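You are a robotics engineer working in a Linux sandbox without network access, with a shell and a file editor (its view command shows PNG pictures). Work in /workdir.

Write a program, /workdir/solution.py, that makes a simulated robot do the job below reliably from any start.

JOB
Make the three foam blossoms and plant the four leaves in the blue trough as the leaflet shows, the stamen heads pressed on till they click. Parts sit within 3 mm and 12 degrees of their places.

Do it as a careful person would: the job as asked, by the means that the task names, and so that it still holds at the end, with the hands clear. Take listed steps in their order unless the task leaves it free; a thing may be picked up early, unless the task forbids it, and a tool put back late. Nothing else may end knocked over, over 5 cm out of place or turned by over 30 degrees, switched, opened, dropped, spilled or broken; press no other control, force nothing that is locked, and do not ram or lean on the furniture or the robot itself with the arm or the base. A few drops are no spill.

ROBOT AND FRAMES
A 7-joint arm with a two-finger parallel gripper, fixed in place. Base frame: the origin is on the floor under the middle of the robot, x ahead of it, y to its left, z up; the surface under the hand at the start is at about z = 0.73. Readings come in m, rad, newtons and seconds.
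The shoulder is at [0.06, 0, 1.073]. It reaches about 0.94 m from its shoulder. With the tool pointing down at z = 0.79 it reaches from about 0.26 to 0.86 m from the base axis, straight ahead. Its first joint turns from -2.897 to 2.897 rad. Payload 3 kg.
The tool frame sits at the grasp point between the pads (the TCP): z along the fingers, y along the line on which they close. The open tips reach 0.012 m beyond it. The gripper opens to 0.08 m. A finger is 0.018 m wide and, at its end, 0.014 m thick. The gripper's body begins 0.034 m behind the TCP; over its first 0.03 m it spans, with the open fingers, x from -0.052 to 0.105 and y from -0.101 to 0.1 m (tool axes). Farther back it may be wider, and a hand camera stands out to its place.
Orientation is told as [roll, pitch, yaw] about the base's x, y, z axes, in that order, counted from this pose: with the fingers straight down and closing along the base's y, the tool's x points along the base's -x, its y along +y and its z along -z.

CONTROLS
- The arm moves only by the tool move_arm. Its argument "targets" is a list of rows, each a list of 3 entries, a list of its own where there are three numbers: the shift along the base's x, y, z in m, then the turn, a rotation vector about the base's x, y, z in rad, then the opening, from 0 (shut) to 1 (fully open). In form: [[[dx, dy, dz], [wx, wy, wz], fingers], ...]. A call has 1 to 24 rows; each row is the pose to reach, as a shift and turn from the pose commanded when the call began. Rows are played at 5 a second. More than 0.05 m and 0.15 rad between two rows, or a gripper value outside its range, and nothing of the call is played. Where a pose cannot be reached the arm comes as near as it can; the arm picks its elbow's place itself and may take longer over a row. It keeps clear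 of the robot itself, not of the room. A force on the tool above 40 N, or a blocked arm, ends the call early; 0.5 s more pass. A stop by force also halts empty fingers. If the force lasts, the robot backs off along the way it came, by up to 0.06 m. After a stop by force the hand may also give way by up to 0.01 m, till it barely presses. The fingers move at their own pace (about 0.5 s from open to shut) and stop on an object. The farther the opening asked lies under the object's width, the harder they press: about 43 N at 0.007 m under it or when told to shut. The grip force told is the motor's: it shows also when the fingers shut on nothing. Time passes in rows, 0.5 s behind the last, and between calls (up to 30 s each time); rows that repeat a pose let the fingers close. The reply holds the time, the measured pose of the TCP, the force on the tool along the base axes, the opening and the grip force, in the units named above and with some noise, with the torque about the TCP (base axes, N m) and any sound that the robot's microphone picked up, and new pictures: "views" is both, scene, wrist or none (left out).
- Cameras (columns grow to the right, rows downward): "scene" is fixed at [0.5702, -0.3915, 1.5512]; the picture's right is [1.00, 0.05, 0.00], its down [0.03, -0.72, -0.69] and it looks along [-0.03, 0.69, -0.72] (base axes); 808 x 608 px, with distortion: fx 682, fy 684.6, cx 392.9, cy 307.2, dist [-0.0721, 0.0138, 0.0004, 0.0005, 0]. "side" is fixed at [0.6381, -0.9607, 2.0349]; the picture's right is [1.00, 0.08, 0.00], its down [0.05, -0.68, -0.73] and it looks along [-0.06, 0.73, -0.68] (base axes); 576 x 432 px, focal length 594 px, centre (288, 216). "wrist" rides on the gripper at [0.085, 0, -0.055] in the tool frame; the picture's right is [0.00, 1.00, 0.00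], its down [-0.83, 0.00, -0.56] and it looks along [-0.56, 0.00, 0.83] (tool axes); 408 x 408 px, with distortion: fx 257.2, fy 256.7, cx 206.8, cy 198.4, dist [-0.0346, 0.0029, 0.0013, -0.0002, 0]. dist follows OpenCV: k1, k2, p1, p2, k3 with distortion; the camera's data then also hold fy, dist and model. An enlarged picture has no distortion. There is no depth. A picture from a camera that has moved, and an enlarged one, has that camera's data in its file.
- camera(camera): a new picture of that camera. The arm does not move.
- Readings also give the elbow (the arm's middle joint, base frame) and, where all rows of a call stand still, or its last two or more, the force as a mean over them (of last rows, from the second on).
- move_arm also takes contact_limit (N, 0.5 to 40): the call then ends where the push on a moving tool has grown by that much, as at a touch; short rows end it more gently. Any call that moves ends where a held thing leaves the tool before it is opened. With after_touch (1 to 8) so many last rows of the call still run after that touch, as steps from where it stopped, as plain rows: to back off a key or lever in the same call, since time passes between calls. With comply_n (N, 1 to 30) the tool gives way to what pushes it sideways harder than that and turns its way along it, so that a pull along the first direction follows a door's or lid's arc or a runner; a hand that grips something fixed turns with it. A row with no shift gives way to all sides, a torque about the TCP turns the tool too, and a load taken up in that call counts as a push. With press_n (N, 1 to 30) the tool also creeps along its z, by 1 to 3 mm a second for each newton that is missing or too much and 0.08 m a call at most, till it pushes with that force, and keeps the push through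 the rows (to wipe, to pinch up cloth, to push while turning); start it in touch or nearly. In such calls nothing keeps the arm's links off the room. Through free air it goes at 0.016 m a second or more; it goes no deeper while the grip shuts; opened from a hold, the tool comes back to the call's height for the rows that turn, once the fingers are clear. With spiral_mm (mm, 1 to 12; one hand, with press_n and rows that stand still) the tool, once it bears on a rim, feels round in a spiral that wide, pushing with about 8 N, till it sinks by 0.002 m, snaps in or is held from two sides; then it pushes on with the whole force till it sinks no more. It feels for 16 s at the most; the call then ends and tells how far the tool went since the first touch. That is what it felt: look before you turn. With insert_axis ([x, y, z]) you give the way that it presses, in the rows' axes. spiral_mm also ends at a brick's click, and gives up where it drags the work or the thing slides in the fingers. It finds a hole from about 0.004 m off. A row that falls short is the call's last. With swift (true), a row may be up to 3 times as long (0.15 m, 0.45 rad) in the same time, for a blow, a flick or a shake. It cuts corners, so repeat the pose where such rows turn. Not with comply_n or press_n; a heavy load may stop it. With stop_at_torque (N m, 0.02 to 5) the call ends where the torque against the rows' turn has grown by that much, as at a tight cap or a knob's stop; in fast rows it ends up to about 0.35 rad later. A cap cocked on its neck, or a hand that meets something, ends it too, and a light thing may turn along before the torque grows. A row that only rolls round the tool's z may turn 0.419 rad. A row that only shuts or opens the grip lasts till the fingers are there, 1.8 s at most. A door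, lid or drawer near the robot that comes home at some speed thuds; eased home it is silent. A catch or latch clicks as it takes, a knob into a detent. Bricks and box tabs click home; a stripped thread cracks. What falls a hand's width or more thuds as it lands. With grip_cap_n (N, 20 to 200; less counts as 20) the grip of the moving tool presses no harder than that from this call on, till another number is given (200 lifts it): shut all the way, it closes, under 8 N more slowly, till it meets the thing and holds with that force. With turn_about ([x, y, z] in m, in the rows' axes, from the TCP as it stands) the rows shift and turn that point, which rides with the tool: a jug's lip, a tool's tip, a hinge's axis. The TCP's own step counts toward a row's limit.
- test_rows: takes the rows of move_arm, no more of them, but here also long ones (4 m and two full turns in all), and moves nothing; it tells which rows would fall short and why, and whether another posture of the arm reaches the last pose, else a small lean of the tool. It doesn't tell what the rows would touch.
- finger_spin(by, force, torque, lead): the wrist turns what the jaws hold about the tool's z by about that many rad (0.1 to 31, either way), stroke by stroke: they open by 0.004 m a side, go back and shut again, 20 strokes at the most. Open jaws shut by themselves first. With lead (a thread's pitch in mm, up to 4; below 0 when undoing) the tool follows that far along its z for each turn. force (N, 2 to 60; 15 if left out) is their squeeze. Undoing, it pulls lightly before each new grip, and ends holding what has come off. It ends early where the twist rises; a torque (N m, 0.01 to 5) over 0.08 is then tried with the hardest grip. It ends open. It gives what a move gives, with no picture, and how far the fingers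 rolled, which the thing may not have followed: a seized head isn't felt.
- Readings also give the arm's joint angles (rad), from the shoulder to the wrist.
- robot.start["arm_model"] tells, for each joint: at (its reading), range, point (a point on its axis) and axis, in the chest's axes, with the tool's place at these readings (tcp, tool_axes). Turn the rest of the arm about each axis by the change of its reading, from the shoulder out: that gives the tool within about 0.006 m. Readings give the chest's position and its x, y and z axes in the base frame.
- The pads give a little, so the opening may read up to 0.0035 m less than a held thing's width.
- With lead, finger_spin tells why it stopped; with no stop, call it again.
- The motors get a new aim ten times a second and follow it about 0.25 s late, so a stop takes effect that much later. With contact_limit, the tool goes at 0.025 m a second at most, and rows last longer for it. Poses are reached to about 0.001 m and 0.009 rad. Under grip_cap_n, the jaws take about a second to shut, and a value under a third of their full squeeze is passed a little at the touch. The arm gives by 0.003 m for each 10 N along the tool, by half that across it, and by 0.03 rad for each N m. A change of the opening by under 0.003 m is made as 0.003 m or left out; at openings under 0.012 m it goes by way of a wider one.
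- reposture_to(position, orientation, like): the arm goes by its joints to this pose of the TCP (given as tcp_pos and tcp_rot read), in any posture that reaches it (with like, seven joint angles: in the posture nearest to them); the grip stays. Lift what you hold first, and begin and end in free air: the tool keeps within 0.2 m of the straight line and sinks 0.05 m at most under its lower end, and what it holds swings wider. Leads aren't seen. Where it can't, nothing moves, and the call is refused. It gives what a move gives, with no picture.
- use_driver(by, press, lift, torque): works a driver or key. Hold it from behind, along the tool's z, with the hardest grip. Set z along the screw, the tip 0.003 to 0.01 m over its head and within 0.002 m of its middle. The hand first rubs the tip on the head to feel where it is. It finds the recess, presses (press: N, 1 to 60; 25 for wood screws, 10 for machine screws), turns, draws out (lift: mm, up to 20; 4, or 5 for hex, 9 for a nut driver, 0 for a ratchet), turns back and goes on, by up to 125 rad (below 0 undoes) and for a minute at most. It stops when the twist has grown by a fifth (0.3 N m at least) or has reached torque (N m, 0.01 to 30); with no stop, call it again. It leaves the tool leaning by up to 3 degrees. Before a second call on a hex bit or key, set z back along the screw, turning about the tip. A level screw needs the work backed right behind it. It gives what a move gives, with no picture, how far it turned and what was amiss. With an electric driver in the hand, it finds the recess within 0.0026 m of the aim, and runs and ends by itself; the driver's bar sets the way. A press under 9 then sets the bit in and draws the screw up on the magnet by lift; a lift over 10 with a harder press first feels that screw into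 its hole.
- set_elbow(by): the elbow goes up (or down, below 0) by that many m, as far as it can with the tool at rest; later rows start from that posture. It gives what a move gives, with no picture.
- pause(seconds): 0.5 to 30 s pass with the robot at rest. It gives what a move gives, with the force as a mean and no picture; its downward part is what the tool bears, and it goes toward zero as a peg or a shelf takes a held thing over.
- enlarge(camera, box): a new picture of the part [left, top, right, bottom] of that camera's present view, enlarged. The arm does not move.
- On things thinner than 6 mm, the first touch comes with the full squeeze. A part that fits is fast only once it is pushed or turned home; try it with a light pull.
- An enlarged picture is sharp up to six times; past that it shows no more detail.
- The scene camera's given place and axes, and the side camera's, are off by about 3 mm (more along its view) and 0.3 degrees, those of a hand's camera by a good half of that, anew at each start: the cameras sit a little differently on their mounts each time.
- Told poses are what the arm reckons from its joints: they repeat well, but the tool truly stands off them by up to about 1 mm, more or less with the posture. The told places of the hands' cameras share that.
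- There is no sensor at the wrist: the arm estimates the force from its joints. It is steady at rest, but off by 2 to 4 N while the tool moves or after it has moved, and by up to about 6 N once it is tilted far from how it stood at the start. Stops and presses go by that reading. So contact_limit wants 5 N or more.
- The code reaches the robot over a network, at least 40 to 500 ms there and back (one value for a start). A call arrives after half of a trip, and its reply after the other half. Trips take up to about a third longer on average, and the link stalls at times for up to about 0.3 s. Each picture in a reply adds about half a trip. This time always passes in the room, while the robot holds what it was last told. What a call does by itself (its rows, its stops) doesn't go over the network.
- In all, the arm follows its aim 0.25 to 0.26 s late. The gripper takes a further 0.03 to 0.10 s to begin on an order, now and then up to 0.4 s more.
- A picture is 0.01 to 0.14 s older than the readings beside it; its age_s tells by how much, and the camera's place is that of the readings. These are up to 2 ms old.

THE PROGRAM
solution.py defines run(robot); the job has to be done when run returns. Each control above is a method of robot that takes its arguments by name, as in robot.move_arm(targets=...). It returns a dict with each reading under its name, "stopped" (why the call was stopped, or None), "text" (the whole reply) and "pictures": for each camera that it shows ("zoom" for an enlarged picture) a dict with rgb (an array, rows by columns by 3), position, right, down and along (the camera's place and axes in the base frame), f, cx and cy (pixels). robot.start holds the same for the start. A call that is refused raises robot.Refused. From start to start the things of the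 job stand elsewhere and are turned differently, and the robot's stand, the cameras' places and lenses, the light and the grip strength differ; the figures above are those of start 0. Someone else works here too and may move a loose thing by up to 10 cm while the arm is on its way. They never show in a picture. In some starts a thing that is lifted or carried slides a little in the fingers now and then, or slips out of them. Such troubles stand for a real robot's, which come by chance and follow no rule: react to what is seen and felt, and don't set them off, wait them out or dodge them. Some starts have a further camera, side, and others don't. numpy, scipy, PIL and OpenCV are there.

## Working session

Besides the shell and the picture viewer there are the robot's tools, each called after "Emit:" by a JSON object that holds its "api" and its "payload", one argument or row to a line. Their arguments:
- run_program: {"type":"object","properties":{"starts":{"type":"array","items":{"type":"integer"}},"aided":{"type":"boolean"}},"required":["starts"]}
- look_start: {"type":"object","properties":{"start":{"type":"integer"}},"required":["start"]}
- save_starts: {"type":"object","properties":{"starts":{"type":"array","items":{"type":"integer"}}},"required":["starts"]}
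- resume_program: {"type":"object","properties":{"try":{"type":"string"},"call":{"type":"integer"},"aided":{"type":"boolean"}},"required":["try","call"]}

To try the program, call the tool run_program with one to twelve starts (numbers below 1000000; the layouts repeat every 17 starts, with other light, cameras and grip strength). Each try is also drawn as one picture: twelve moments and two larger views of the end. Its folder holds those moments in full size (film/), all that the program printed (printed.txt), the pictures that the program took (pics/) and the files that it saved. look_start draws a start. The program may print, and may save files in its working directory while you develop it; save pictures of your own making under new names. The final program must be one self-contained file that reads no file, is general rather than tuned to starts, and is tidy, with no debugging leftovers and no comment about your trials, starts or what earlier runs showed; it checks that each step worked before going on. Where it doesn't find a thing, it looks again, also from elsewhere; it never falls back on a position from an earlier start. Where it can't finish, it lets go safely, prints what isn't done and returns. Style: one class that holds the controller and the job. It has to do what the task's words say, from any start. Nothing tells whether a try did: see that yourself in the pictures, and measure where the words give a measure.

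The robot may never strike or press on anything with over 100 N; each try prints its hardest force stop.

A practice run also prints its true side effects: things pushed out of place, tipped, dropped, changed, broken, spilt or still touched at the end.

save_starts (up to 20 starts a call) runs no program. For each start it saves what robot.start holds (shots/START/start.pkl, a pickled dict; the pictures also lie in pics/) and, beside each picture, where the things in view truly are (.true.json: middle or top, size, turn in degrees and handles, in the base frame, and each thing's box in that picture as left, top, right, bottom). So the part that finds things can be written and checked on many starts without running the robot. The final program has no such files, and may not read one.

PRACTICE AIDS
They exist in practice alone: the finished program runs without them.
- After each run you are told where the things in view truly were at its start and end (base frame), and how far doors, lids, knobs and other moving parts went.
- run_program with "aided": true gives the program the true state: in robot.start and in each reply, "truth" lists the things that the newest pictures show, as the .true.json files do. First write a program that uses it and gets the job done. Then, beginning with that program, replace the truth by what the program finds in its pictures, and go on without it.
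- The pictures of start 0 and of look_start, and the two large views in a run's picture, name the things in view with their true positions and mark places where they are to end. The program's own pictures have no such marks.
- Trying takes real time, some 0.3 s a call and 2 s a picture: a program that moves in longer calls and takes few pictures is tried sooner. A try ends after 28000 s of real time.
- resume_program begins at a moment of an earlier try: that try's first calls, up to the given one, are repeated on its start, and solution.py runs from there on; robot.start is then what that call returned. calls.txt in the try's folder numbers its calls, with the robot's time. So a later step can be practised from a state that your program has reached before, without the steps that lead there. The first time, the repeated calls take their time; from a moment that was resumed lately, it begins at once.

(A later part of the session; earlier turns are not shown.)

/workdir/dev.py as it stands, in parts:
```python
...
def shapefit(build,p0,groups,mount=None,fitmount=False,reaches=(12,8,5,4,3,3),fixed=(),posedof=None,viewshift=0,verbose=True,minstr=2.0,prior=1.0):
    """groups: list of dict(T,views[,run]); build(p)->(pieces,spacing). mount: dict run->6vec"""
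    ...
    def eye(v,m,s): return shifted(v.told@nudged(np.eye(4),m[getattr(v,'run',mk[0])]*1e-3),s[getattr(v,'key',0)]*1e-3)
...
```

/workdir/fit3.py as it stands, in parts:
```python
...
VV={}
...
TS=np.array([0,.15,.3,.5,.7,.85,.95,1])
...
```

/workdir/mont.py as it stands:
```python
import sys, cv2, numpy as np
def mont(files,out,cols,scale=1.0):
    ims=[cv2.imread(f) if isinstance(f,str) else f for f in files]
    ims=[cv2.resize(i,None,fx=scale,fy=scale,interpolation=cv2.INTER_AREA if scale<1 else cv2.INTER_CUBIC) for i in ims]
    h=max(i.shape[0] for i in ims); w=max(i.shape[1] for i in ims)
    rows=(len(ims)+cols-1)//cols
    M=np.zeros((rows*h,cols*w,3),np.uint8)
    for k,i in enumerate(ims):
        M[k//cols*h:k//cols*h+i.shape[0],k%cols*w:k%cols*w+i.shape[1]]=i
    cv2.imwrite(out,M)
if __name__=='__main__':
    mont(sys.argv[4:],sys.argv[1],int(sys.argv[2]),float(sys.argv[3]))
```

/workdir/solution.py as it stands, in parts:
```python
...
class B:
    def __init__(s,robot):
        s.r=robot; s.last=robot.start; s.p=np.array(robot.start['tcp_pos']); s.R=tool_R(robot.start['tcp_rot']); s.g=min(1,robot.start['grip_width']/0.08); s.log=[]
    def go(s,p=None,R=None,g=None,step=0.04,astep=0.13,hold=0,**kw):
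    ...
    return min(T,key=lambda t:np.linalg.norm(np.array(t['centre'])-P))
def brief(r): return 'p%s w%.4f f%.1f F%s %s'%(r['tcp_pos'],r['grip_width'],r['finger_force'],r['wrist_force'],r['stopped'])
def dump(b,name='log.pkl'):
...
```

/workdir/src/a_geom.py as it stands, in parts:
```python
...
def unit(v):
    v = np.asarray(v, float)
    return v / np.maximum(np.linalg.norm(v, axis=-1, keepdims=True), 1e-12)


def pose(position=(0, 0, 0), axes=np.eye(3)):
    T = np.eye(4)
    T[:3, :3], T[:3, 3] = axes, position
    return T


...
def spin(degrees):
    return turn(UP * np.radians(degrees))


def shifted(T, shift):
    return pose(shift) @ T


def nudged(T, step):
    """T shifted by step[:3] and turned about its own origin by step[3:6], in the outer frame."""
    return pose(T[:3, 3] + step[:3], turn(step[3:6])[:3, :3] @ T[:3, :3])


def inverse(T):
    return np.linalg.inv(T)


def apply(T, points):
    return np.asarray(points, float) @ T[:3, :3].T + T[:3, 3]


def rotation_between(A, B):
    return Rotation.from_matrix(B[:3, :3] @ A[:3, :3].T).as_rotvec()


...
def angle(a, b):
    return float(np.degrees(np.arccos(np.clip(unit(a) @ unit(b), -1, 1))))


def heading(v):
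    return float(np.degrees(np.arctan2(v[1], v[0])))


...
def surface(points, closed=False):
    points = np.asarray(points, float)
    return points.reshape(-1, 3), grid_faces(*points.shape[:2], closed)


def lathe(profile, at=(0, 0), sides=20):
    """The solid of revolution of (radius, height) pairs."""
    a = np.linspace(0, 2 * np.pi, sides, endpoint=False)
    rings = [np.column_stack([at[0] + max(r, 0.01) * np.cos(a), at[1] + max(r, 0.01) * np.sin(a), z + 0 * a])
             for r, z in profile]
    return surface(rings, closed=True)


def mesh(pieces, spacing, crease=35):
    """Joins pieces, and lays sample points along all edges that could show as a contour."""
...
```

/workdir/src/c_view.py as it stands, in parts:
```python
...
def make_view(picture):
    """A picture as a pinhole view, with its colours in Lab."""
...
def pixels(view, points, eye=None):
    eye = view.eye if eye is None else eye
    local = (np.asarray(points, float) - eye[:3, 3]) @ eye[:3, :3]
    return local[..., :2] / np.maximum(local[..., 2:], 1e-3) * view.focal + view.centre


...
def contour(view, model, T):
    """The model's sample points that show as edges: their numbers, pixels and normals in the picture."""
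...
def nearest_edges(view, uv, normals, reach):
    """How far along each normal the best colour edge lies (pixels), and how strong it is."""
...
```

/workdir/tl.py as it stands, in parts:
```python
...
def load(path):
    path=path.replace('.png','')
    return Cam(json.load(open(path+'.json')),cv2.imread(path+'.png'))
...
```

View /workdir/v/a.png

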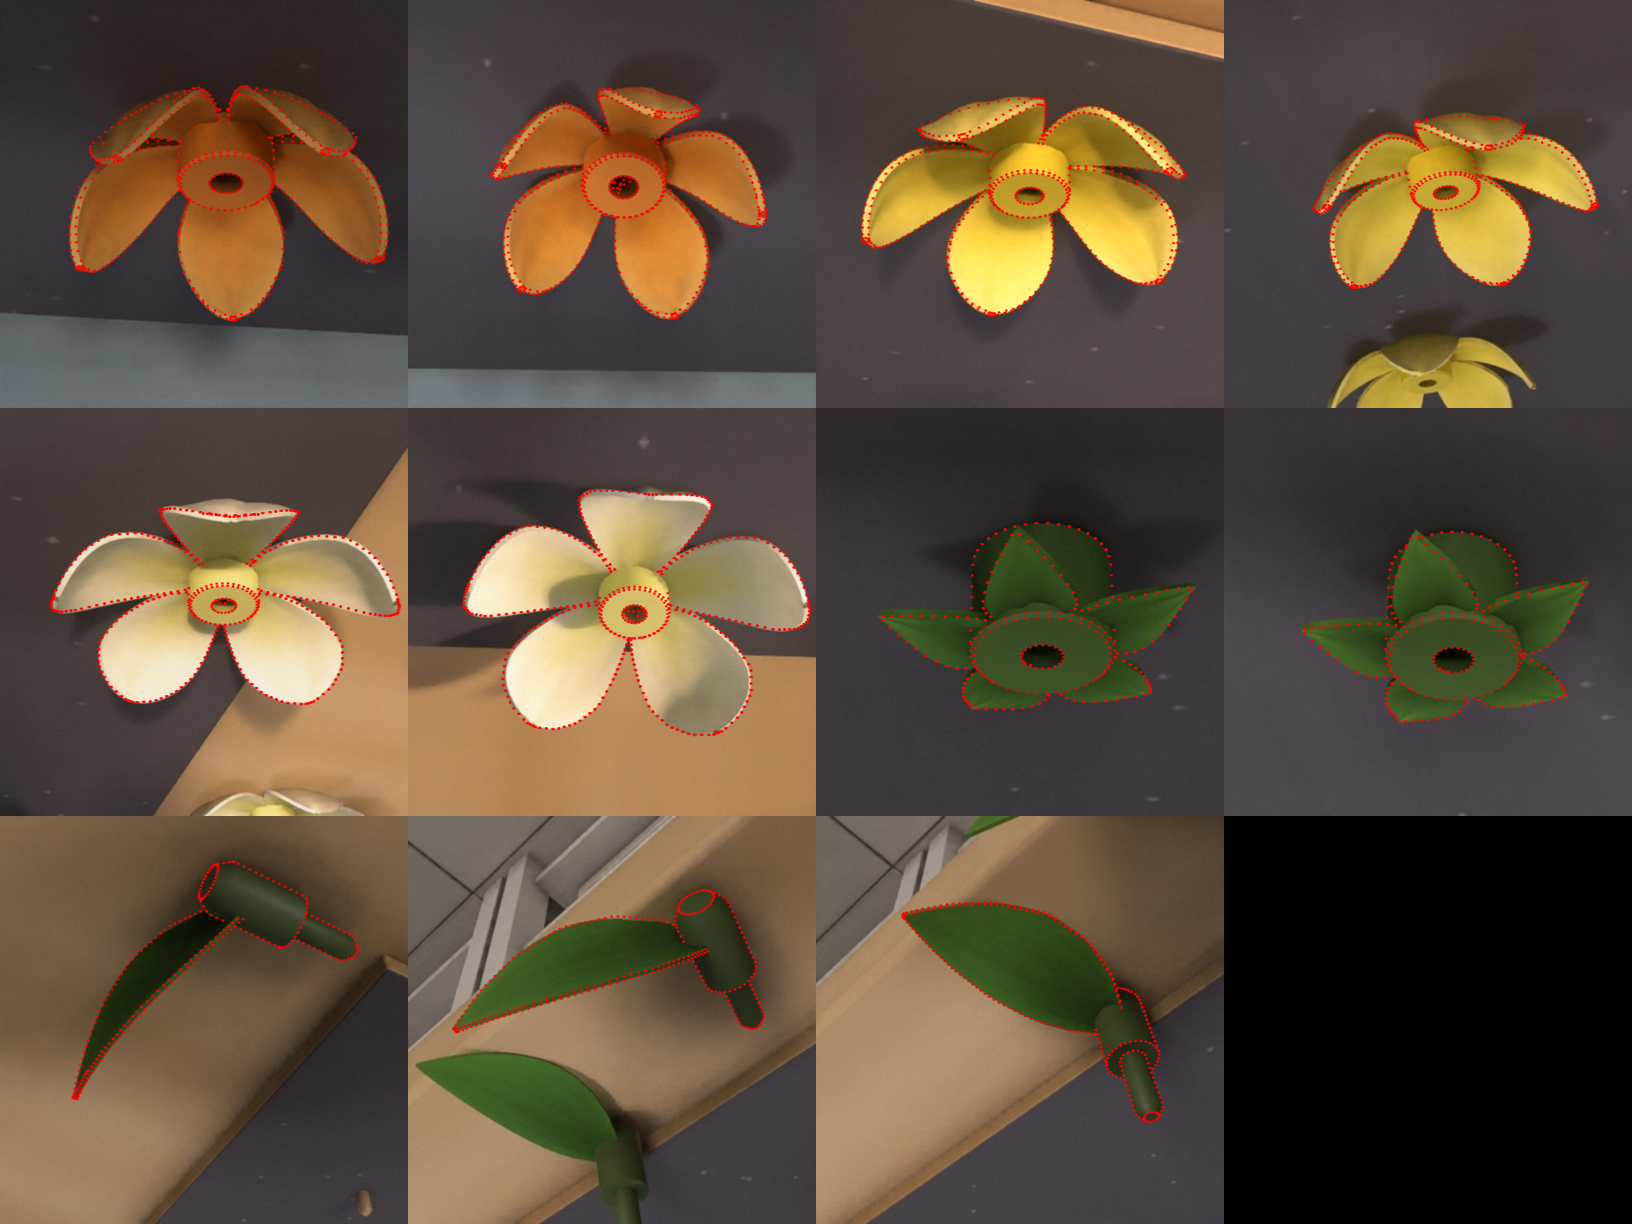

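```bash
cd /workdir; cat > fit6.py <<'EOF'
from fit4 import *
out=pickle.load(open('shapes2.pkl','rb'))
for k,upd,fx in(('large',dict(cup1=1.0,th=0.95,a0=-3,a1=10,a2=62,z0=1.2,r0=4.2,L=29.8,w7=.6),['cup1','th']),('calyx',dict(th=0.6,cup1=1.5,z0=9.7,a1=-22,a2=0),['th'])):
    p,T=out[k]; p.update(upd); gs=[dict(T=T,views=VV[k])]
    p,_,vs,M=shapefit(layer,p,gs,mount=m,reaches=(10,8,6,5,4,3,3),fixed=['ch','w0','cup']+fx,posedof=[0,1,5],viewshift=0.1,verbose=False,prior=1)
    out[k]=(p,gs[0]['T']); pr(p); print((M.vertices.max(0)-M.vertices.min(0))/MM)
for k in('calyx','large','medium','small','leaf'):
    p=out[k][0]
    t=np.linspace(0,1,41); a=np.radians(p['a0']+p['a1']*t+p['a2']*t*t); tm=(a[1:]+a[:-1])/2
    r=p['r0']+np.r_[0,np.cumsum(np.cos(tm))]*p['L']/40; z=p['z0']+np.r_[0,np.cumsum(np.sin(tm))]*p['L']/40
    r,z=[np.interp(TS,t,x) for x in(r,z)]
    print(k,round(p['cup1']/10,2),[(round(float(a),1),round(float(b),1),round(float(p['w%d'%i]),1)) for i,(a,b) in enumerate(zip(r,z))])
v=make_view(pickle.load(open('runs/008_start0/log.pkl','rb'))[34]['pictures']['zoom'])
L=pickle.load(open('runs/008_start0/log.pkl','rb'))
mont([L[i]['pictures']['zoom']['rgb'][a:a+80,b:b+80,::-1].copy() for i,a,b in((34,230,170),(35,220,150),(64,230,180),(70,230,170),(82,140,235))],'v/a.png',5,3.5)
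EOF
python3 fit6.py
```

```text
{'hr': 6.17, 'hh': 7.25, 'ch': 0.3, 'ho': 2.15, 'r0': 4.98, 'z0': 1.27, 'L': 28.93, 'a0': -1.1, 'a1': 19.9, 'a2': 45.51, 'cup': 0.0, 'cup1': 1.0, 'th': 0.95, 'w0': 2.5, 'w1': 6.45, 'w2': 8.29, 'w3': 10.14, 'w4': 10.55, 'w5': 8.42, 'w6': 5.03, 'w7': 0.59}
[57.4534 58.7828 12.5564]
{'hr': 7.56, 'hh': 11.76, 'ch': 0.4, 'ho': 2.21, 'r0': 5.29, 'z0': 9.72, 'L': 11.94, 'a0': 3.61, 'a1': -29.54, 'a2': 9.96, 'cup': 0.0, 'cup1': 1.88, 'th': 0.6, 'w0': 3.5, 'w1': 4.5, 'w2': 4.67, 'w3': 3.95, 'w4': 2.66, 'w5': 1.46, 'w6': 0.65, 'w7': 0.08}
[31.0662 32.6649 11.7648]
calyx 0.19 [(5.3, 9.7, 3.5), (7.1, 9.8, 4.5), (8.9, 9.7, 4.7), (11.2, 9.4, 4.0), (13.6, 9.0, 2.7), (15.3, 8.6, 1.5), (16.5, 8.3, 0.6), (17.1, 8.1, 0.1)]
large 0.1 [(5.0, 1.3, 2.5), (9.3, 1.3, 6.5), (13.6, 1.8, 8.3), (19.2, 3.2, 10.1), (24.4, 5.8, 10.6), (27.6, 8.7, 8.4), (29.3, 11.1, 5.0), (30.0, 12.3, 0.6)]
medium 0.1 [(3.9, 0.9, 2.5), (8.0, 1.2, 5.3), (12.0, 1.9, 7.0), (17.1, 3.7, 8.8), (21.4, 6.9, 8.8), (23.7, 10.3, 6.7), (24.5, 12.9, 4.1), (24.6, 14.2, 0.6)]
small 0.12 [(3.6, 1.1, 2.0), (7.2, 1.1, 4.3), (10.8, 2.0, 5.8), (15.0, 4.5, 7.3), (18.1, 8.2, 6.9), (19.6, 11.5, 5.1), (20.0, 14.0, 3.2), (20.1, 15.2, 0.4)]
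leaf 0.16 [(1.1, 9.5, 2.5), (8.3, 14.1, 9.1), (15.9, 17.8, 12.9), (26.6, 21.6, 13.6), (37.7, 23.8, 10.2), (46.2, 24.4, 5.9), (51.9, 24.2, 2.3), (54.7, 24.0, 0.3)]
```

View /workdir/v/a.png

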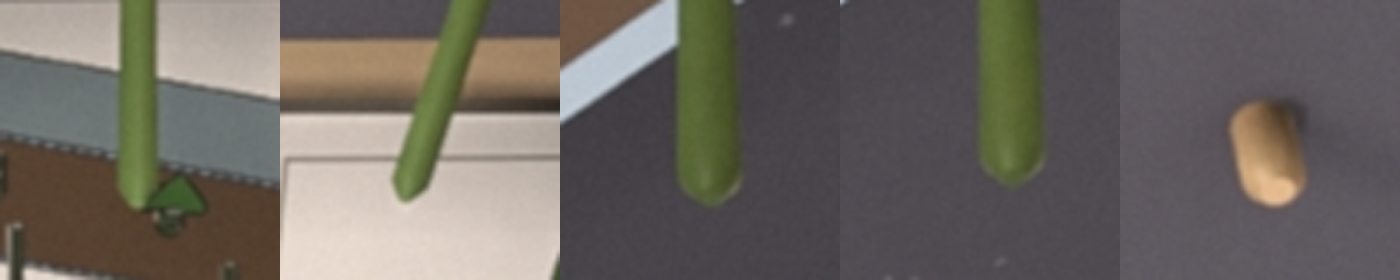

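```bash
cd /workdir; cat > src/b_kit.py <<'EOF'


# ---------------------------------------------------------------- the kit (mm)
# The trough's frame: origin in the middle of the soil, x along it to the right, y towards the leaflet.

HOLES = ((-125, -30), (-45, -30), (45, -30), (125, -30))
LEAF_HEADINGS = (-145, -105, -75, -35)
STEMS = ((-95, 22, 30), (0, 22, 48), (95, 22, 30))
PIN_LENGTH = 40.3
LAYERS = ("calyx", "large", "medium", "small")
LAYER_HEADINGS = dict(calyx=0, large=0, medium=36, small=0)
HUBS = dict(calyx=(7.55, 11.8), large=(6.2, 7.2), medium=(6.2, 7.2), small=(6.2, 7.2))
# A blade: its thickness, its cupping, and along its rib the radius, the height and the half width.
BLADES = dict(
    calyx=(0.6, 0.19, [(5.3, 9.7, 3.5), (7.1, 9.8, 4.5), (8.9, 9.7, 4.7), (11.2, 9.4, 4.0), (13.6, 9.0, 2.7),
                       (15.3, 8.6, 1.5), (16.5, 8.3, 0.6), (17.1, 8.1, 0.1)]),
    large=(0.95, 0.1, [(5.0, 1.3, 2.5), (9.3, 1.3, 6.5), (13.6, 1.8, 8.3), (19.2, 3.2, 10.1), (24.4, 5.8, 10.6),
                       (27.6, 8.7, 8.4), (29.3, 11.1, 5.0), (30.0, 12.3, 0.6)]),
    medium=(0.95, 0.1, [(3.9, 0.9, 2.5), (8.0, 1.2, 5.3), (12.0, 1.9, 7.0), (17.1, 3.7, 8.8), (21.4, 6.9, 8.8),
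                        (23.7, 10.3, 6.7), (24.5, 12.9, 4.1), (24.6, 14.2, 0.6)]),
    small=(0.95, 0.12, [(3.6, 1.1, 2.0), (7.2, 1.1, 4.3), (10.8, 2.0, 5.8), (15.0, 4.5, 7.3), (18.1, 8.2, 6.9),
                        (19.6, 11.5, 5.1), (20.0, 14.0, 3.2), (20.1, 15.2, 0.4)]),
    leaf=(0.8, 0.16, [(1.1, 9.5, 2.5), (8.3, 14.1, 9.1), (15.9, 17.8, 12.9), (26.6, 21.6, 13.6), (37.7, 23.8, 10.2),
                      (46.2, 24.4, 5.9), (51.9, 24.2, 2.3), (54.7, 24.0, 0.3)]))


def blade(kind, degrees=0):
    thickness, cupping, stations = BLADES[kind]
    radius, height, half = np.array(stations).T[:, :, None]
    slope = np.arctan2(np.gradient(height, axis=0), np.gradient(radius, axis=0))
    across = np.array([-1, -0.5, 0, 0.5, 1, 1, 0.5, 0, -0.5, -1])
    lift = cupping * half * across ** 2 + np.repeat([0.5, -0.5], 5) * thickness
    points = np.dstack([radius - np.sin(slope) * lift, half * across, height + np.cos(slope) * lift])
    return surface(apply(spin(degrees), points), closed=True)


def part_mesh(kind):
    if kind == "leaf":
        return mesh([lathe([(0, -16), (1.55, -16), (3, -14), (3, 0), (6, 0), (6, 17), (4, 20), (0, 20)], sides=16),
                     blade(kind)], 1.5)
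    if kind == "head":
        return mesh([lathe([(2.2, 1), (3.2, 0), (5.6, 0), (6.1, 0.5), (6.1, 8.2), (5.6, 10.9), (4.9, 10.9),
                            (7.6, 21), (7.2, 22.6), (3.6, 24), (0, 24.7)])], 1.0)
    radius, height = HUBS[kind]
    hub = lathe([(2.18, 0), (radius, 0), (radius, height), (2.18, height), (2.18, 0)])
    return mesh([hub] + [blade(kind, 72 * k) for k in range(5)], 1.5)


def trough_mesh():
    def outline(length, width, radius, z):
        return [(sx * (length - radius) + radius * np.cos(a), sy * (width - radius) + radius * np.sin(a), z)
                for k, (sx, sy) in enumerate([(1, 1), (-1, 1), (-1, -1), (1, -1)])
                for a in (np.linspace(0, 1, 5) + k) * np.pi / 2]
    pieces = [surface([outline(147, 50, 12, -40), outline(147, 50, 12, 0), outline(142.8, 45.8, 7.9, 0)], closed=True),
              surface([outline(142.8, 45.8, 7.9, -0.01), outline(0.04, 0.04, 0.02, -0.01)], closed=True)]
    pieces += [lathe([(5.25, 0), (3.2, 0)], hole, 16) for hole in HOLES]
    pieces += [lathe([(2.9, 0), (2.9, z - 5), (5.6, z), (1.75, z), (1.75, z + PIN_LENGTH - 2), (0.4, z + PIN_LENGTH)],
                     (x, y), 12) for x, y, z in STEMS]
    return mesh(pieces, 3)


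MODELS = {kind: part_mesh(kind) for kind in LAYERS + ("leaf", "head")}
MODELS["trough"] = trough_mesh()
EOF
cat > src/d_fit.py <<'EOF'


# ---------------------------------------------------------------- fitting models to pictures

def squashed(T, axis, share):
    """T with the thing squeezed by that share along the axis, about its own origin."""
    return pose(T[:3, 3], (np.eye(3) - share * np.outer(axis, axis)) @ T[:3, :3])


def edge_equations(view, model, T, reach):
    """For each edge point seen: the point, its pixel's gradient, the miss in pixels and a weight."""
    index, uv, normals = contour(view, model, T)
    points = apply(T, model.points[index])
    if not len(index):
        return points, points, np.zeros(0), np.zeros(0), 1.0
    local = apply(inverse(view.eye), points)
    scaled = normals * view.focal / local[:, 2:]
    gradient = np.column_stack([scaled, -np.sum(scaled * local[:, :2], 1) / local[:, 2]]) @ view.eye[:3, :3].T
    reach = max(2.0, reach * view.focal[0] / np.median(local[:, 2]))
    miss, strength = nearest_edges(view, uv, normals, reach)
    return points, gradient, miss, np.clip((strength - 1) / 8, 0, 1), reach


def robust_step(jacobian, miss, weight, scale, stiffness, offset):
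    """Least squares that discounts stray edges, with a pull of offset + step towards nil."""
    step = np.zeros(jacobian.shape[1])
    for widen in (4, 2, 1.4, 1, 1, 1):
        trust = jacobian.T * (weight / (1 + ((miss - jacobian @ step) / (scale * widen)) ** 2))
        step = np.linalg.solve(trust @ jacobian + np.diag(stiffness), trust @ miss - stiffness * offset)
    return step


def refine(model, T, views, reaches=(3, 2, 1.2, 0.7, 0.5), shift=5.0, tilt=20.0, twist=20.0, axis=UP, squash=0.0,
           squash_doubt=1e-5):
    """Moves the model till its contours lie on the pictures' edges. Doubts and reaches are in mm and degrees."""
    doubt = np.r_[np.ones(3) * shift * MM, np.radians([tilt, tilt, twist]), squash_doubt]
    offset = np.zeros(7)
    for reach in reaches:
        rows = []
        for view in views:
            points, gradient, miss, weight, span = edge_equations(view, model, squashed(T, axis, squash), reach * MM)
            arm = points - T[:3, 3]
            jacobian = np.column_stack([gradient, np.cross(arm, gradient), -(gradient @ axis) * (arm @ axis)])
            rows.append((jacobian, miss, weight * 0.2, np.full(len(miss), max(0.5, span / 5))))
        step = robust_step(*map(np.concatenate, zip(*rows)), doubt ** -2.0, offset)
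        offset += step
        T, squash = nudged(T, step), squash + step[6]
    return Record(pose=T, squash=squash, fit=edge_fit(model, squashed(T, axis, squash), views))


def edge_fit(model, T, views):
    """The share of the model's contour that lies on an edge."""
    hits = []
    for view in views:
        _, _, miss, weight, _ = edge_equations(view, model, T, 0.0)
        hits.append((np.abs(miss) < 1.3) * np.minimum(1, 3 * weight))
    hits = np.concatenate(hits)
    return float(hits.sum() / max(len(hits), 30))
EOF
cat > chk1.py <<'EOF'
from fit3 import *
out=pickle.load(open('shapes2.pkl','rb'))
for k in LAYERS+('leaf','head'):
    t=time.time(); r=refine(MODELS[k],out[k][1],VV[k]); print(k,r.pose[:3,3],round(r.fit,2),round(time.time()-t,2),len(MODELS[k].faces))
    for v in VV[k]:
        d=unit(r.pose[:3,3]-v.eye[:3,3]); q=refine(MODELS[k],shifted(r.pose,[.001,-.001,.001]),[v]); e=q.pose[:3,3]-r.pose[:3,3]
        print('   dep %.2f lat %.2f ang %.1f fit %.2f dist %.2f'%(e@d/MM,np.linalg.norm(e-d*(e@d))/MM,angle(q.pose[:3,2],r.pose[:3,2]),q.fit,np.linalg.norm(r.pose[:3,3]-v.eye[:3,3])),end=';')
    print()
EOF
python3 chk1.py
```

```text
calyx [0.3582 0.4725 0.7364] 0.5 0.24 860
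   dep 0.89 lat 0.42 ang 0.3 fit 0.84 dist 0.18;   dep 0.92 lat 0.05 ang 0.2 fit 0.64 dist 0.15;   dep 0.94 lat 0.15 ang 0.3 fit 0.69 dist 0.15;   dep 1.31 lat 0.07 ang 0.3 fit 0.68 dist 0.15;   dep 0.67 lat 0.08 ang 0.2 fit 0.74 dist 0.17;   dep 0.93 lat 0.22 ang 0.1 fit 0.65 dist 0.15;
large [0.2926 0.6936 0.736 ] 0.67 0.29 860
   dep -0.53 lat 0.22 ang 0.6 fit 0.77 dist 0.27;   dep 0.20 lat 0.15 ang 0.1 fit 0.69 dist 0.15;   dep 0.56 lat 0.20 ang 0.2 fit 0.68 dist 0.15;   dep 0.04 lat 0.08 ang 0.2 fit 0.71 dist 0.15;   dep 0.06 lat 0.09 ang 0.1 fit 0.68 dist 0.16;   dep 0.48 lat 0.10 ang 0.2 fit 0.70 dist 0.15;
medium [0.2869 0.5381 0.736 ] 0.72 0.27 860
   dep 0.02 lat 0.13 ang 0.2 fit 0.82 dist 0.18;   dep 0.26 lat 0.08 ang 0.1 fit 0.71 dist 0.15;   dep 0.52 lat 0.06 ang 0.2 fit 0.75 dist 0.15;   dep 0.24 lat 0.09 ang 0.1 fit 0.74 dist 0.16;   dep -0.14 lat 0.02 ang 0.2 fit 0.79 dist 0.17;   dep 0.17 lat 0.10 ang 0.1 fit 0.74 dist 0.15;
small [0.5832 0.3297 0.7361] 0.65 0.18 860
   dep -0.13 lat 0.04 ang 0.1 fit 0.79 dist 0.18;   dep 0.21 lat 0.20 ang 0.1 fit 0.66 dist 0.15;   dep -0.01 lat 0.14 ang 0.2 fit 0.73 dist 0.17;   dep 0.28 lat 0.09 ang 0.2 fit 0.68 dist 0.15;
leaf [0.7624 0.0206 0.7361] 0.81 0.07 364
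   dep 0.06 lat 0.19 ang 0.2 fit 0.84 dist 0.14;   dep 0.01 lat 0.08 ang 0.3 fit 0.87 dist 0.15;   dep 0.05 lat 0.07 ang 0.2 fit 0.78 dist 0.16;   dep 0.25 lat 0.10 ang 0.2 fit 0.84 dist 0.16;   dep 0.45 lat 0.06 ang 0.3 fit 0.87 dist 0.15;
head [0.8052 0.2267 0.7421] 0.58 0.08 400
   dep -0.34 lat 0.11 ang 0.6 fit 0.72 dist 0.14;   dep -0.03 lat 0.16 ang 2.5 fit 0.64 dist 0.16;   dep -0.34 lat 0.14 ang 1.5 fit 0.67 dist 0.14;   dep -0.06 lat 0.12 ang 1.0 fit 0.76 dist 0.14;   dep -0.49 lat 0.06 ang 0.1 fit 0.81 dist 0.14;   dep 0.71 lat 0.21 ang 0.9 fit 0.76 dist 0.15;
```

```bash
cd /workdir; cat > xbase.py <<'EOF'

import pickle,sys
np.set_printoptions(precision=4,suppress=True,linewidth=170)
R0=np.diag([-1.,1.,-1.])
DOWN=pose(axes=R0)
def read_pose(r): return pose(r['tcp_pos'],Rotation.from_euler('xyz',r['tcp_rot']).as_matrix()@R0)
TR=pose([.6101,.4413,.7763])@spin(-45.05)
MOUNT=nudged(np.eye(4),np.array([-1.3,.7,.7,-1.3,-3.4,-.6])*1e-3)
_log=open('log.txt','w')
def log(*a): print(*a,file=_log,flush=True)
class X:
    def __init__(s,robot):
        s.r=robot; s.last=robot.start; s.T=read_pose(robot.start); s.g=min(0.08,robot.start['grip_width']); s.n=0
        s.cam=pose([0.085,0,-0.055],Rotation.from_matrix(np.array([[0,1,0],[-0.8263,0,-0.5632],[-0.5632,0,0.8263]]).T).as_matrix())
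        s.pics=[]
    def go(s,T=None,g=None,step=0.045,astep=0.14,hold=0,**kw):
        T=s.T if T is None else T; g=s.g if g is None else g
        while True:
            w=rotation_between(s.T,T); d=T[:3,3]-s.T[:3,3]
            n=max(1,int(np.ceil(max(np.linalg.norm(d)/step,np.linalg.norm(w)/astep))))
            m=min(n,24-hold)
            rows=[[list(d*(i+1)/n),list(w*(i+1)/n),float(np.clip(g/0.08,0,1))] for i in range(m)]
            if m==n: rows+=[rows[-1]]*hold
            r=s.r.move_arm(targets=rows,**kw); s.last=r; s.g=g
            extra=[l for l in r['text'].split('\n') if not l.startswith(('time_s','tcp_','wrist_','grip_w','finger_f','joint','elbow','chest','mean f'))]
            if extra: log('   TEXT',extra)
            if r['stopped'] or 'out of reach' in r['text']:
                s.T=read_pose(r); return r
            s.T=nudged(s.T,np.r_[d,w]*m/n)
            if m==n: return r
    def up(s,dz,**kw): return s.go(shifted(s.T,[0,0,dz]),**kw)
    def to(s,T,z=0.92,**kw):
        if s.T[2,3]<z: s.up(z-s.T[2,3])
        s.go(shifted(T,[0,0,max(0,z-T[2,3])])); return s.go(T,**kw)
    def brief(s,tag=''):
        r=s.last; log(tag,'p%s w%.4f f%.1f F%s mean%s'%(r['tcp_pos'],r['grip_width'],r['finger_force'],r['wrist_force'],r.get('mean force')))
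    def zoom(s,P,rad):
        eye=s.T@s.cam; q=apply(inverse(eye),P); x=q[:2]/q[2]; r2=x@x; u=x*(1-0.0346*r2+0.0029*r2*r2)*257+[206.8,198.4]
        h=int(np.clip(rad/q[2]*257,34,204)); u=np.clip(u,h,408-h).astype(int)
        v=make_view(s.r.enlarge(camera='wrist',box=[int(u[0]-h),int(u[1]-h),int(u[0]+h),int(u[1]+h)])['pictures']['zoom'])
        v.eye=v.told@MOUNT; v.tool=v.told@inverse(s.cam); return v
    def scene(s,P,h=60):
        c=s.r.start['pictures']['scene']; v=make_view(c); u=pixels(v,P); x=(u-v.centre)/v.focal; r2=x@x; u=x*(1+c['dist'][0]*r2+c['dist'][1]*r2*r2)*v.focal+v.centre
        u=np.clip(u,h,[808-h,608-h]).astype(int)
        v=make_view(s.r.enlarge(camera='scene',box=[int(u[0]-h),int(u[1]-h),int(u[0]+h),int(u[1]+h)])['pictures']['zoom']); s.show(v,[]); return v
    def show(s,v,items,tag=''):
        im=v.rgb[...,::-1].copy()
        for m,T in items:
            for u in contour(v,m,T)[1][::2]: cv2.circle(im,tuple(np.round(u*8).astype(int).tolist()),5,(0,0,255),-1,cv2.LINE_AA,3)
        im=cv2.resize(im,(408,408)) if im.shape[0]!=408 else im
        cv2.putText(im,'%d %s'%(s.n,tag),(4,16),0,0.5,(255,255,255),1); cv2.imwrite('d%03d.png'%s.n,im); s.n+=1
    def fit(s,kind,T,tag='',held=False,rad=0.036,**kw):
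        v=s.zoom(apply(T,[0.015*(kind=='leaf'),0,.007]),rad); ax=v.tool[:3,1]
        r=refine(MODELS[kind],T,[v],reaches=(4,3,2,1.2,.7,.5),axis=ax,squash_doubt=0.1 if held else 1e-5,**kw); r.tool=v.tool
        s.show(v,[(MODELS[kind],squashed(r.pose,ax,r.squash))],tag); return r
def desc(T): return 'xyz%s yaw%.1f tilt%.1f'%(np.round(T[:3,3]/MM,1),heading(T[:3,0]),angle(T[:3,2],UP))
EOF
cat > t1.py <<'EOF'
def run(robot):
    x=X(robot)
    for kind,P,yaw,W,zt in [('calyx',(0.3583,0.4725),-119.7,.033,3),('large',(0.2927,0.6936),25.7,.057,4),('medium',(0.2869,0.5382),119.9,.049,6),('small',(0.5831,0.3298),54.6,.04,7)]:
        T=pose([*P,0.736])@spin(yaw)
        k=round((45-90-yaw)/72); T=T@spin(72*k)
        G=pose([0,0,(zt+12)*MM])@spin(90)@DOWN
        x.to(shifted(T@G,[0,0,0.04]),g=W+0.012)
        r=x.fit(kind,T,'pre'); log(kind,'pre',desc(r.pose),r.fit); T=r.pose
        T=pose([*T[:2,3],0.736])@spin(heading(T[:3,0]))
        x.go(T@G,step=0.015,hold=1)
        for w in {'calyx':(30,27,24,21),'large':(56,53,50,47),'medium':(48,45,42,39),'small':(40,37,34,31)}[kind]:
            x.go(g=w*MM,hold=2); x.brief(w); r=x.fit(kind,T,'w%d'%w,True); T=r.pose; log('   ',desc(inverse(r.tool@DOWN)@T),'sq%.3f'%r.squash,r.fit)
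        H=inverse(r.tool)@T
        x.up(0.05,step=0.015); r=x.fit(kind,x.T@H,'lifted',True); H=inverse(r.tool)@r.pose; log('lifted',desc(DOWN@H),r.squash); x.brief()
        sx,sy,sz=STEMS[1]; tip=sz+PIN_LENGTH
        def at(z): 
            return TR@pose(np.array([sx,sy,z])*MM)@spin(LAYER_HEADINGS[kind]+(0 if kind!='medium' else -72))@inverse(H)
        x.to(at(tip+15),z=0.93); r=x.fit(kind,x.T@H,'above',True); H=inverse(r.tool)@r.pose; log('above',desc(DOWN@H),r.squash,desc(inverse(TR)@r.pose))
        x.go(at(tip+3),step=0.005,hold=1); x.go(at(tip-6),step=0.002,hold=2); x.brief('on'); r=x.fit(kind,x.T@H,'on',True); log('on',desc(DOWN@inverse(r.tool)@r.pose),desc(inverse(TR)@r.pose)); T=r.pose
        x.go(g=W+0.012,hold=3); x.up(0.03)
        zs=sz+{'calyx':0,'large':11.8,'medium':19,'small':26.2}[kind]
        for z in (tip-6,zs):
            Q=T.copy(); Q[2,3]=TR[2,3]+z*MM
            r=x.fit(kind,Q,'after'); log('after',desc(inverse(TR)@r.pose),r.fit)
EOF
cat src/[a-d]_*.py xbase.py t1.py > solution.py
```

```text
(no output)
```

Emit:
{"api": "run_program", "payload": {
  "starts": [0]
}}

```text
start 0: the program ran to its end; ended at 121 s after 103 calls; force stops 0; side effects: none; picture: runs/010_start0/film.png
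truly, at the start (base frame, m): calyx middle [0.358, 0.471, 0.742], turned -120.0 degrees; large petal layer middle [0.419, 0.75, 0.742], turned -120.0 degrees; medium petal layer middle [0.287, 0.539, 0.743], turned 120.0 degrees; small petal layer middle [0.478, 0.445, 0.744], turned -141.0 degrees; calyx middle [0.43, 0.472, 0.742], turned 124.0 degrees; large petal layer middle [0.295, 0.694, 0.742], turned 26.0 degrees; medium petal layer middle [0.392, 0.619, 0.743], turned -11.0 degrees; small petal layer middle [0.52, 0.397, 0.744], turned 140.0 degrees; calyx middle [0.583, 0.597, 0.742], turned 15.0 degrees; large petal layer middle [0.332, 0.806, 0.736], turned -136.0 degrees; medium petal layer middle [0.459, 0.667, 0.743], turned -138.0 degrees; small petal layer middle [0.585, 0.33, 0.744], turned 55.0 degrees; leaf pick middle [0.596, 0.127, 0.744], turned -65.0 degrees; leaf pick middle [0.783, 0.033, 0.745], turned 45.0 degrees; leaf pick middle [0.636, 0.105, 0.749], turned -119.0 degrees; leaf pick middle [0.838, 0.341, 0.751], turned 64.0 degrees
truly, at the end (base frame, m): calyx middle [0.625, 0.456, 0.83], turned -141.0 degrees; large petal layer middle [0.419, 0.75, 0.742], turned -120.0 degrees; medium petal layer middle [0.627, 0.458, 0.85], turned 63.0 degrees; small petal layer middle [0.478, 0.445, 0.744], turned -141.0 degrees; calyx middle [0.43, 0.472, 0.742], turned 124.0 degrees; large petal layer middle [0.627, 0.457, 0.842], turned 28.0 degrees; medium petal layer middle [0.392, 0.619, 0.743], turned -11.0 degrees; small petal layer middle [0.52, 0.397, 0.744], turned 140.0 degrees; calyx middle [0.583, 0.597, 0.742], turned 15.0 degrees; large petal layer middle [0.332, 0.806, 0.736], turned -136.0 degrees; medium petal layer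 middle [0.459, 0.667, 0.743], turned -138.0 degrees; small petal layer middle [0.627, 0.457, 0.858], turned 28.0 degrees; leaf pick middle [0.596, 0.127, 0.744], turned -65.0 degrees; leaf pick middle [0.783, 0.033, 0.745], turned 45.0 degrees; leaf pick middle [0.636, 0.105, 0.749], turned -119.0 degrees; leaf pick middle [0.838, 0.341, 0.751], turned 64.0 degrees
```

```bash
cd /workdir; cat > last.sh <<'EOF'
ls -d /workdir/runs/*/ | sort | tail -${1:-1}
EOF
D=$(sh last.sh); cat $D/log.txt; python3 mont.py v/a.png 10 0.45 $D/d*.png
```

```text
calyx pre xyz[358.5 473.  735.9] yaw-47.6 tilt0.8 0.8090893935067164
30 p[0.3586, 0.4728, 0.7507] w0.0300 f0.1 F[-0.8, 0.6, 0.2] mean[-0.75, 0.55, 0.12]
    xyz[  1.3   3.5 -13.7] yaw-87.8 tilt10.4 sq0.011 0.6992585939202194
27 p[0.3586, 0.4728, 0.7507] w0.0260 f0.1 F[-0.8, 0.6, 0.1] mean[-0.77, 0.56, 0.17]
    xyz[  5.2   2.5 -13.2] yaw-80.9 tilt9.2 sq0.035 0.2810230491683685
24 p[0.3586, 0.4728, 0.7507] w0.0231 f0.0 F[-0.8, 0.6, 0.1] mean[-0.76, 0.57, 0.16]
    xyz[  8.9   0.9 -14.8] yaw-74.0 tilt0.4 sq0.017 0.642074335372283
21 p[0.3586, 0.4728, 0.7508] w0.0202 f0.3 F[-0.8, 0.6, 0.2] mean[-0.77, 0.54, 0.21]
    xyz[ 11.3   0.2 -14.9] yaw-72.1 tilt1.4 sq0.022 0.6283815792608636
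lifted xyz[ 12.    0.2 -15.3] yaw-72.1 tilt1.4 0.016742006046679223
 p[0.358, 0.4731, 0.8012] w0.0202 f0.7 F[-0.8, -0.8, 0.2] meanNone
above xyz[ 12.3   0.2 -15.6] yaw-72.1 tilt1.1 0.015274134961956728 xyz[ -0.8  21.3 103.5] yaw-0.0 tilt0.6
on p[0.6149, 0.4515, 0.8743] w0.0202 f0.3 F[-0.2, -0.5, 1.3] mean[-0.25, -0.7, 1.4]
on xyz[ 13.7   0.  -13.8] yaw-72.8 tilt9.7 xyz[-0.2 22.8 84.6] yaw-0.7 tilt8.9
after xyz[ 0.6 22.9 81. ] yaw-1.7 tilt16.6 0.2052743060591355
after xyz[-1.7 27.3 49. ] yaw1.2 tilt43.7 0.2913643334816747
large pre xyz[292.6 693.7 735.8] yaw-46.5 tilt0.5 0.6797164089352228
56 p[0.293, 0.6939, 0.7519] w0.0561 f0.0 F[-1.4, -0.8, 0.2] mean[-1.29, -0.8, 0.13]
    xyz[  0.3   1.9 -16.8] yaw-89.8 tilt1.9 sq-0.005 0.6808461757531536
   TEXT ['stopped in row 3: the held thing left the tool; the commanded pose is now the measured one']
53 p[0.293, 0.6939, 0.7519] w0.0523 f1.4 F[-1.2, -0.9, 0.1] mean[-1.28, -0.8, 0.1]
    xyz[  1.1   1.8 -17.2] yaw-89.9 tilt1.7 sq0.054 0.6889321884595562
   TEXT ['stopped in row 3: the held thing left the tool; the commanded pose is now the measured one']
50 p[0.293, 0.6939, 0.7519] w0.0498 f2.0 F[-1.3, -0.8, 0.1] mean[-1.31, -0.81, 0.13]
    xyz[  1.3   1.7 -17.4] yaw-90.2 tilt1.5 sq0.096 0.6983034228820751
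   TEXT ['stopped in row 3: the held thing left the tool; the commanded pose is now the measured one']
47 p[0.2931, 0.6939, 0.7519] w0.0464 f3.0 F[-1.3, -0.8, 0.1] mean[-1.31, -0.82, 0.17]
    xyz[  2.    1.6 -17.9] yaw-90.3 tilt1.7 sq0.146 0.6871192117202045
lifted xyz[  1.5   1.6 -17.5] yaw-90.5 tilt1.3 0.15258134538895918
 p[0.2931, 0.6935, 0.8019] w0.0464 f3.2 F[0.4, -0.4, 0.6] meanNone
above xyz[  1.6   1.6 -17.6] yaw-90.2 tilt1.7 0.14864110876647907 xyz[ -0.4  21.5 103.7] yaw0.1 tilt0.6
on p[0.6262, 0.4552, 0.8762] w0.0464 f2.4 F[1.3, -1.4, 1.8] mean[1.02, -1.16, 2.46]
on xyz[  1.8   1.7 -16.4] yaw-88.0 tilt6.7 xyz[-0.5 22.2 84. ] yaw2.2 tilt5.2
after xyz[ 1.2 30.4 76.2] yaw3.0 tilt13.5 0.185300253492803
after xyz[-0.1 21.3 59.9] yaw1.5 tilt0.4 0.6369399582632922
medium pre xyz[286.9 538.3 735.8] yaw-24.2 tilt0.2 0.7455441670843387
48 p[0.2867, 0.5384, 0.7536] w0.0483 f0.0 F[-0.8, -0.9, 1.5] mean[-0.78, -0.93, 1.52]
    xyz[  0.1   2.2 -18.1] yaw-89.2 tilt2.2 sq0.002 0.7440039471340872
   TEXT ['stopped in row 3: the held thing left the tool; the commanded pose is now the measured one']
45 p[0.2867, 0.5384, 0.7537] w0.0439 f1.0 F[-0.8, -0.9, 1.5] mean[-0.78, -0.94, 1.56]
    xyz[  0.4   1.6 -18.3] yaw-88.5 tilt1.2 sq0.074 0.7360701630413711
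   TEXT ['stopped in row 3: the held thing left the tool; the commanded pose is now the measured one']
42 p[0.2867, 0.5384, 0.7537] w0.0412 f1.9 F[-0.7, -1.0, 1.5] mean[-0.77, -0.92, 1.52]
    xyz[  0.5   1.5 -18.4] yaw-88.5 tilt1.3 sq0.122 0.7336691862619094
   TEXT ['stopped in row 3: the held thing left the tool; the commanded pose is now the measured one']
39 p[0.2867, 0.5384, 0.7537] w0.0391 f3.2 F[-0.8, -0.9, 1.5] mean[-0.78, -0.93, 1.54]
    xyz[  0.6   1.4 -18.5] yaw-88.3 tilt1.4 sq0.164 0.7270466840797215
lifted xyz[  0.5   1.4 -18.5] yaw-88.3 tilt1.5 0.16394001411920273
 p[0.2867, 0.5381, 0.8034] w0.0391 f3.5 F[-1.8, -0.7, -1.4] meanNone
above xyz[  1.    1.5 -18.9] yaw-88.4 tilt1.4 0.15812461274485956 xyz[ -0.3  22.5 103.4] yaw-36.2 tilt0.3
on p[0.6254, 0.4559, 0.8773] w0.0391 f3.7 F[0.3, -0.2, -0.7] mean[0.42, -0.26, -0.22]
on xyz[  1.    1.4 -18.5] yaw-88.6 tilt1.4 xyz[-0.1 22.1 83. ] yaw-36.3 tilt1.0
after xyz[ 0.6 23.1 80.5] yaw-40.7 tilt11.1 0.16430890034638782
after xyz[ 0.  22.7 66. ] yaw-35.9 tilt0.2 0.7454759298692232
small pre xyz[583.1 329.7 736.1] yaw-17.5 tilt0.4 0.7570976657950823
40 p[0.5833, 0.3298, 0.7552] w0.0399 f0.0 F[-0.6, -0.5, 0.6] mean[-0.59, -0.46, 0.53]
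    xyz[ -0.3   2.1 -19.2] yaw-89.1 tilt1.4 sq0.005 0.7077196661662754
37 p[0.5833, 0.3299, 0.7553] w0.0372 f0.2 F[-0.6, -0.5, 0.8] mean[-0.64, -0.48, 0.74]
    xyz[ -0.3   1.1 -19.5] yaw-89.1 tilt0.5 sq0.045 0.7084460123825406
   TEXT ['stopped in row 3: the held thing left the tool; the commanded pose is now the measured one']
34 p[0.5833, 0.3299, 0.7556] w0.0336 f2.3 F[-0.9, -0.4, 1.2] mean[-0.86, -0.46, 1.12]
    xyz[ -0.1   0.9 -19.8] yaw-89.0 tilt0.9 sq0.122 0.7086169696727687
   TEXT ['stopped in row 3: the held thing left the tool; the commanded pose is now the measured one']
31 p[0.5832, 0.3298, 0.7556] w0.0309 f4.3 F[-0.7, -0.6, 0.6] mean[-0.75, -0.55, 0.63]
    xyz[ -0.1   0.9 -19.8] yaw-88.9 tilt0.9 sq0.192 0.7357957194481273
lifted xyz[ -0.7   0.9 -19.5] yaw-89.0 tilt0.7 0.19551268485807388
 p[0.5833, 0.3294, 0.8054] w0.0309 f5.1 F[-0.7, -1.1, -1.0] meanNone
above xyz[  0.7   0.9 -20.5] yaw-89.0 tilt1.1 0.17978286832030954 xyz[ -0.5  22.4 102.9] yaw0.1 tilt0.5
on p[0.6263, 0.4555, 0.8797] w0.0309 f4.6 F[1.0, -0.3, 1.3] mean[-0.17, -0.1, 3.66]
on xyz[  1.2   0.6 -20.3] yaw-88.1 tilt3.6 xyz[-0.2 22.  83.3] yaw1.0 tilt3.3
after xyz[ 0.1 18.5 83.1] yaw-2.3 tilt4.0 0.17666260120644972
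after xyz[-0.1 22.1 73.2] yaw0.9 tilt0.3 0.7449023234970541
```

View /workdir/v/a.png

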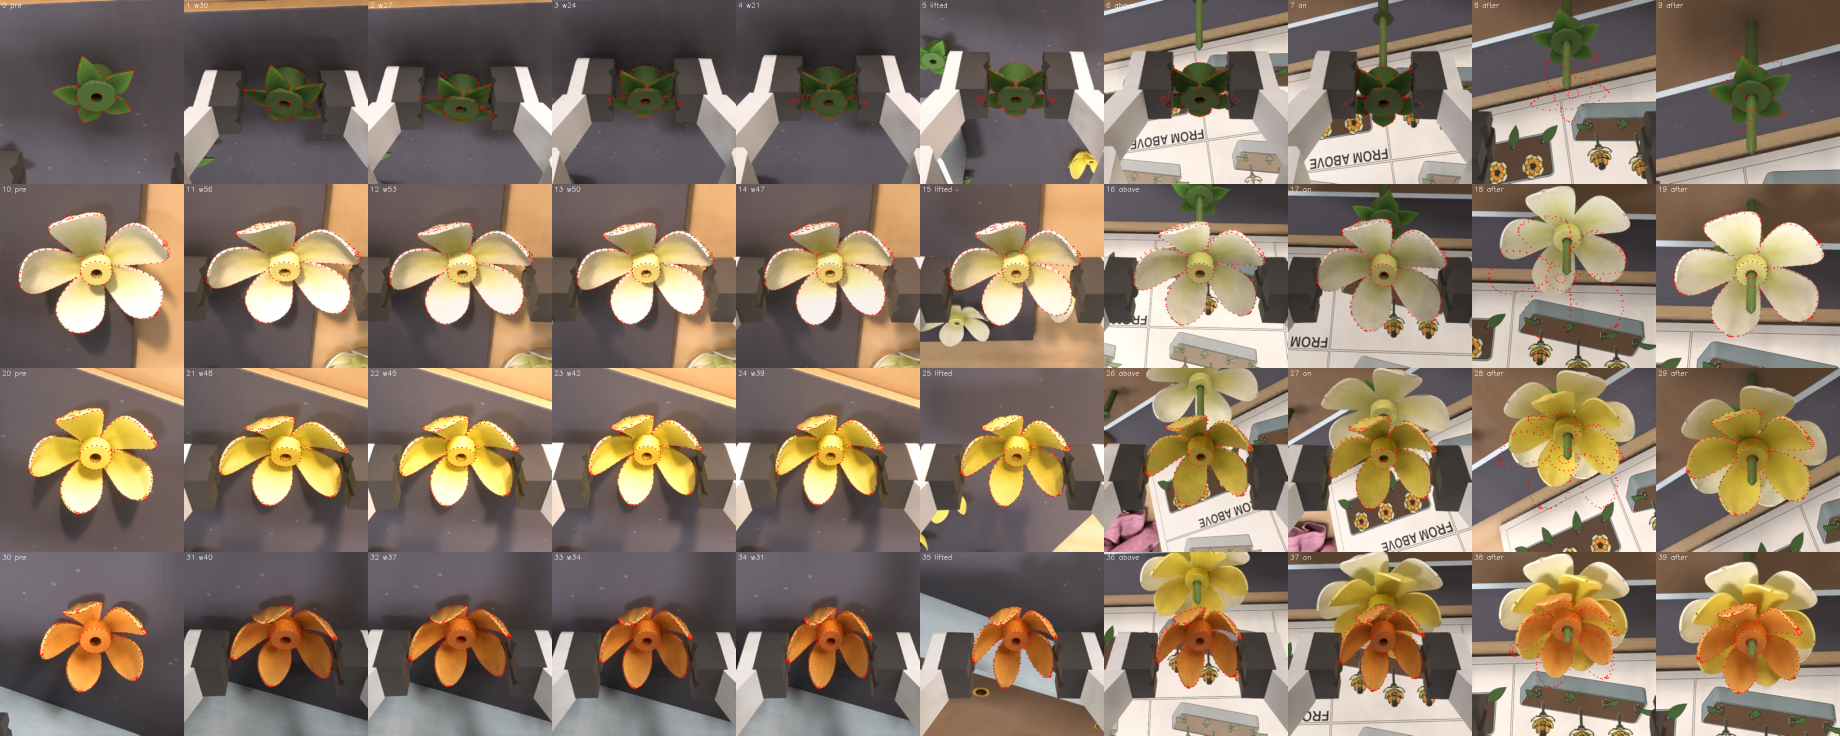

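```bash
cd /workdir
D=$(sh last.sh); python3 mont.py v/a.png 4 1 $D/d00[1-4].png
```

```text
(no output)
```

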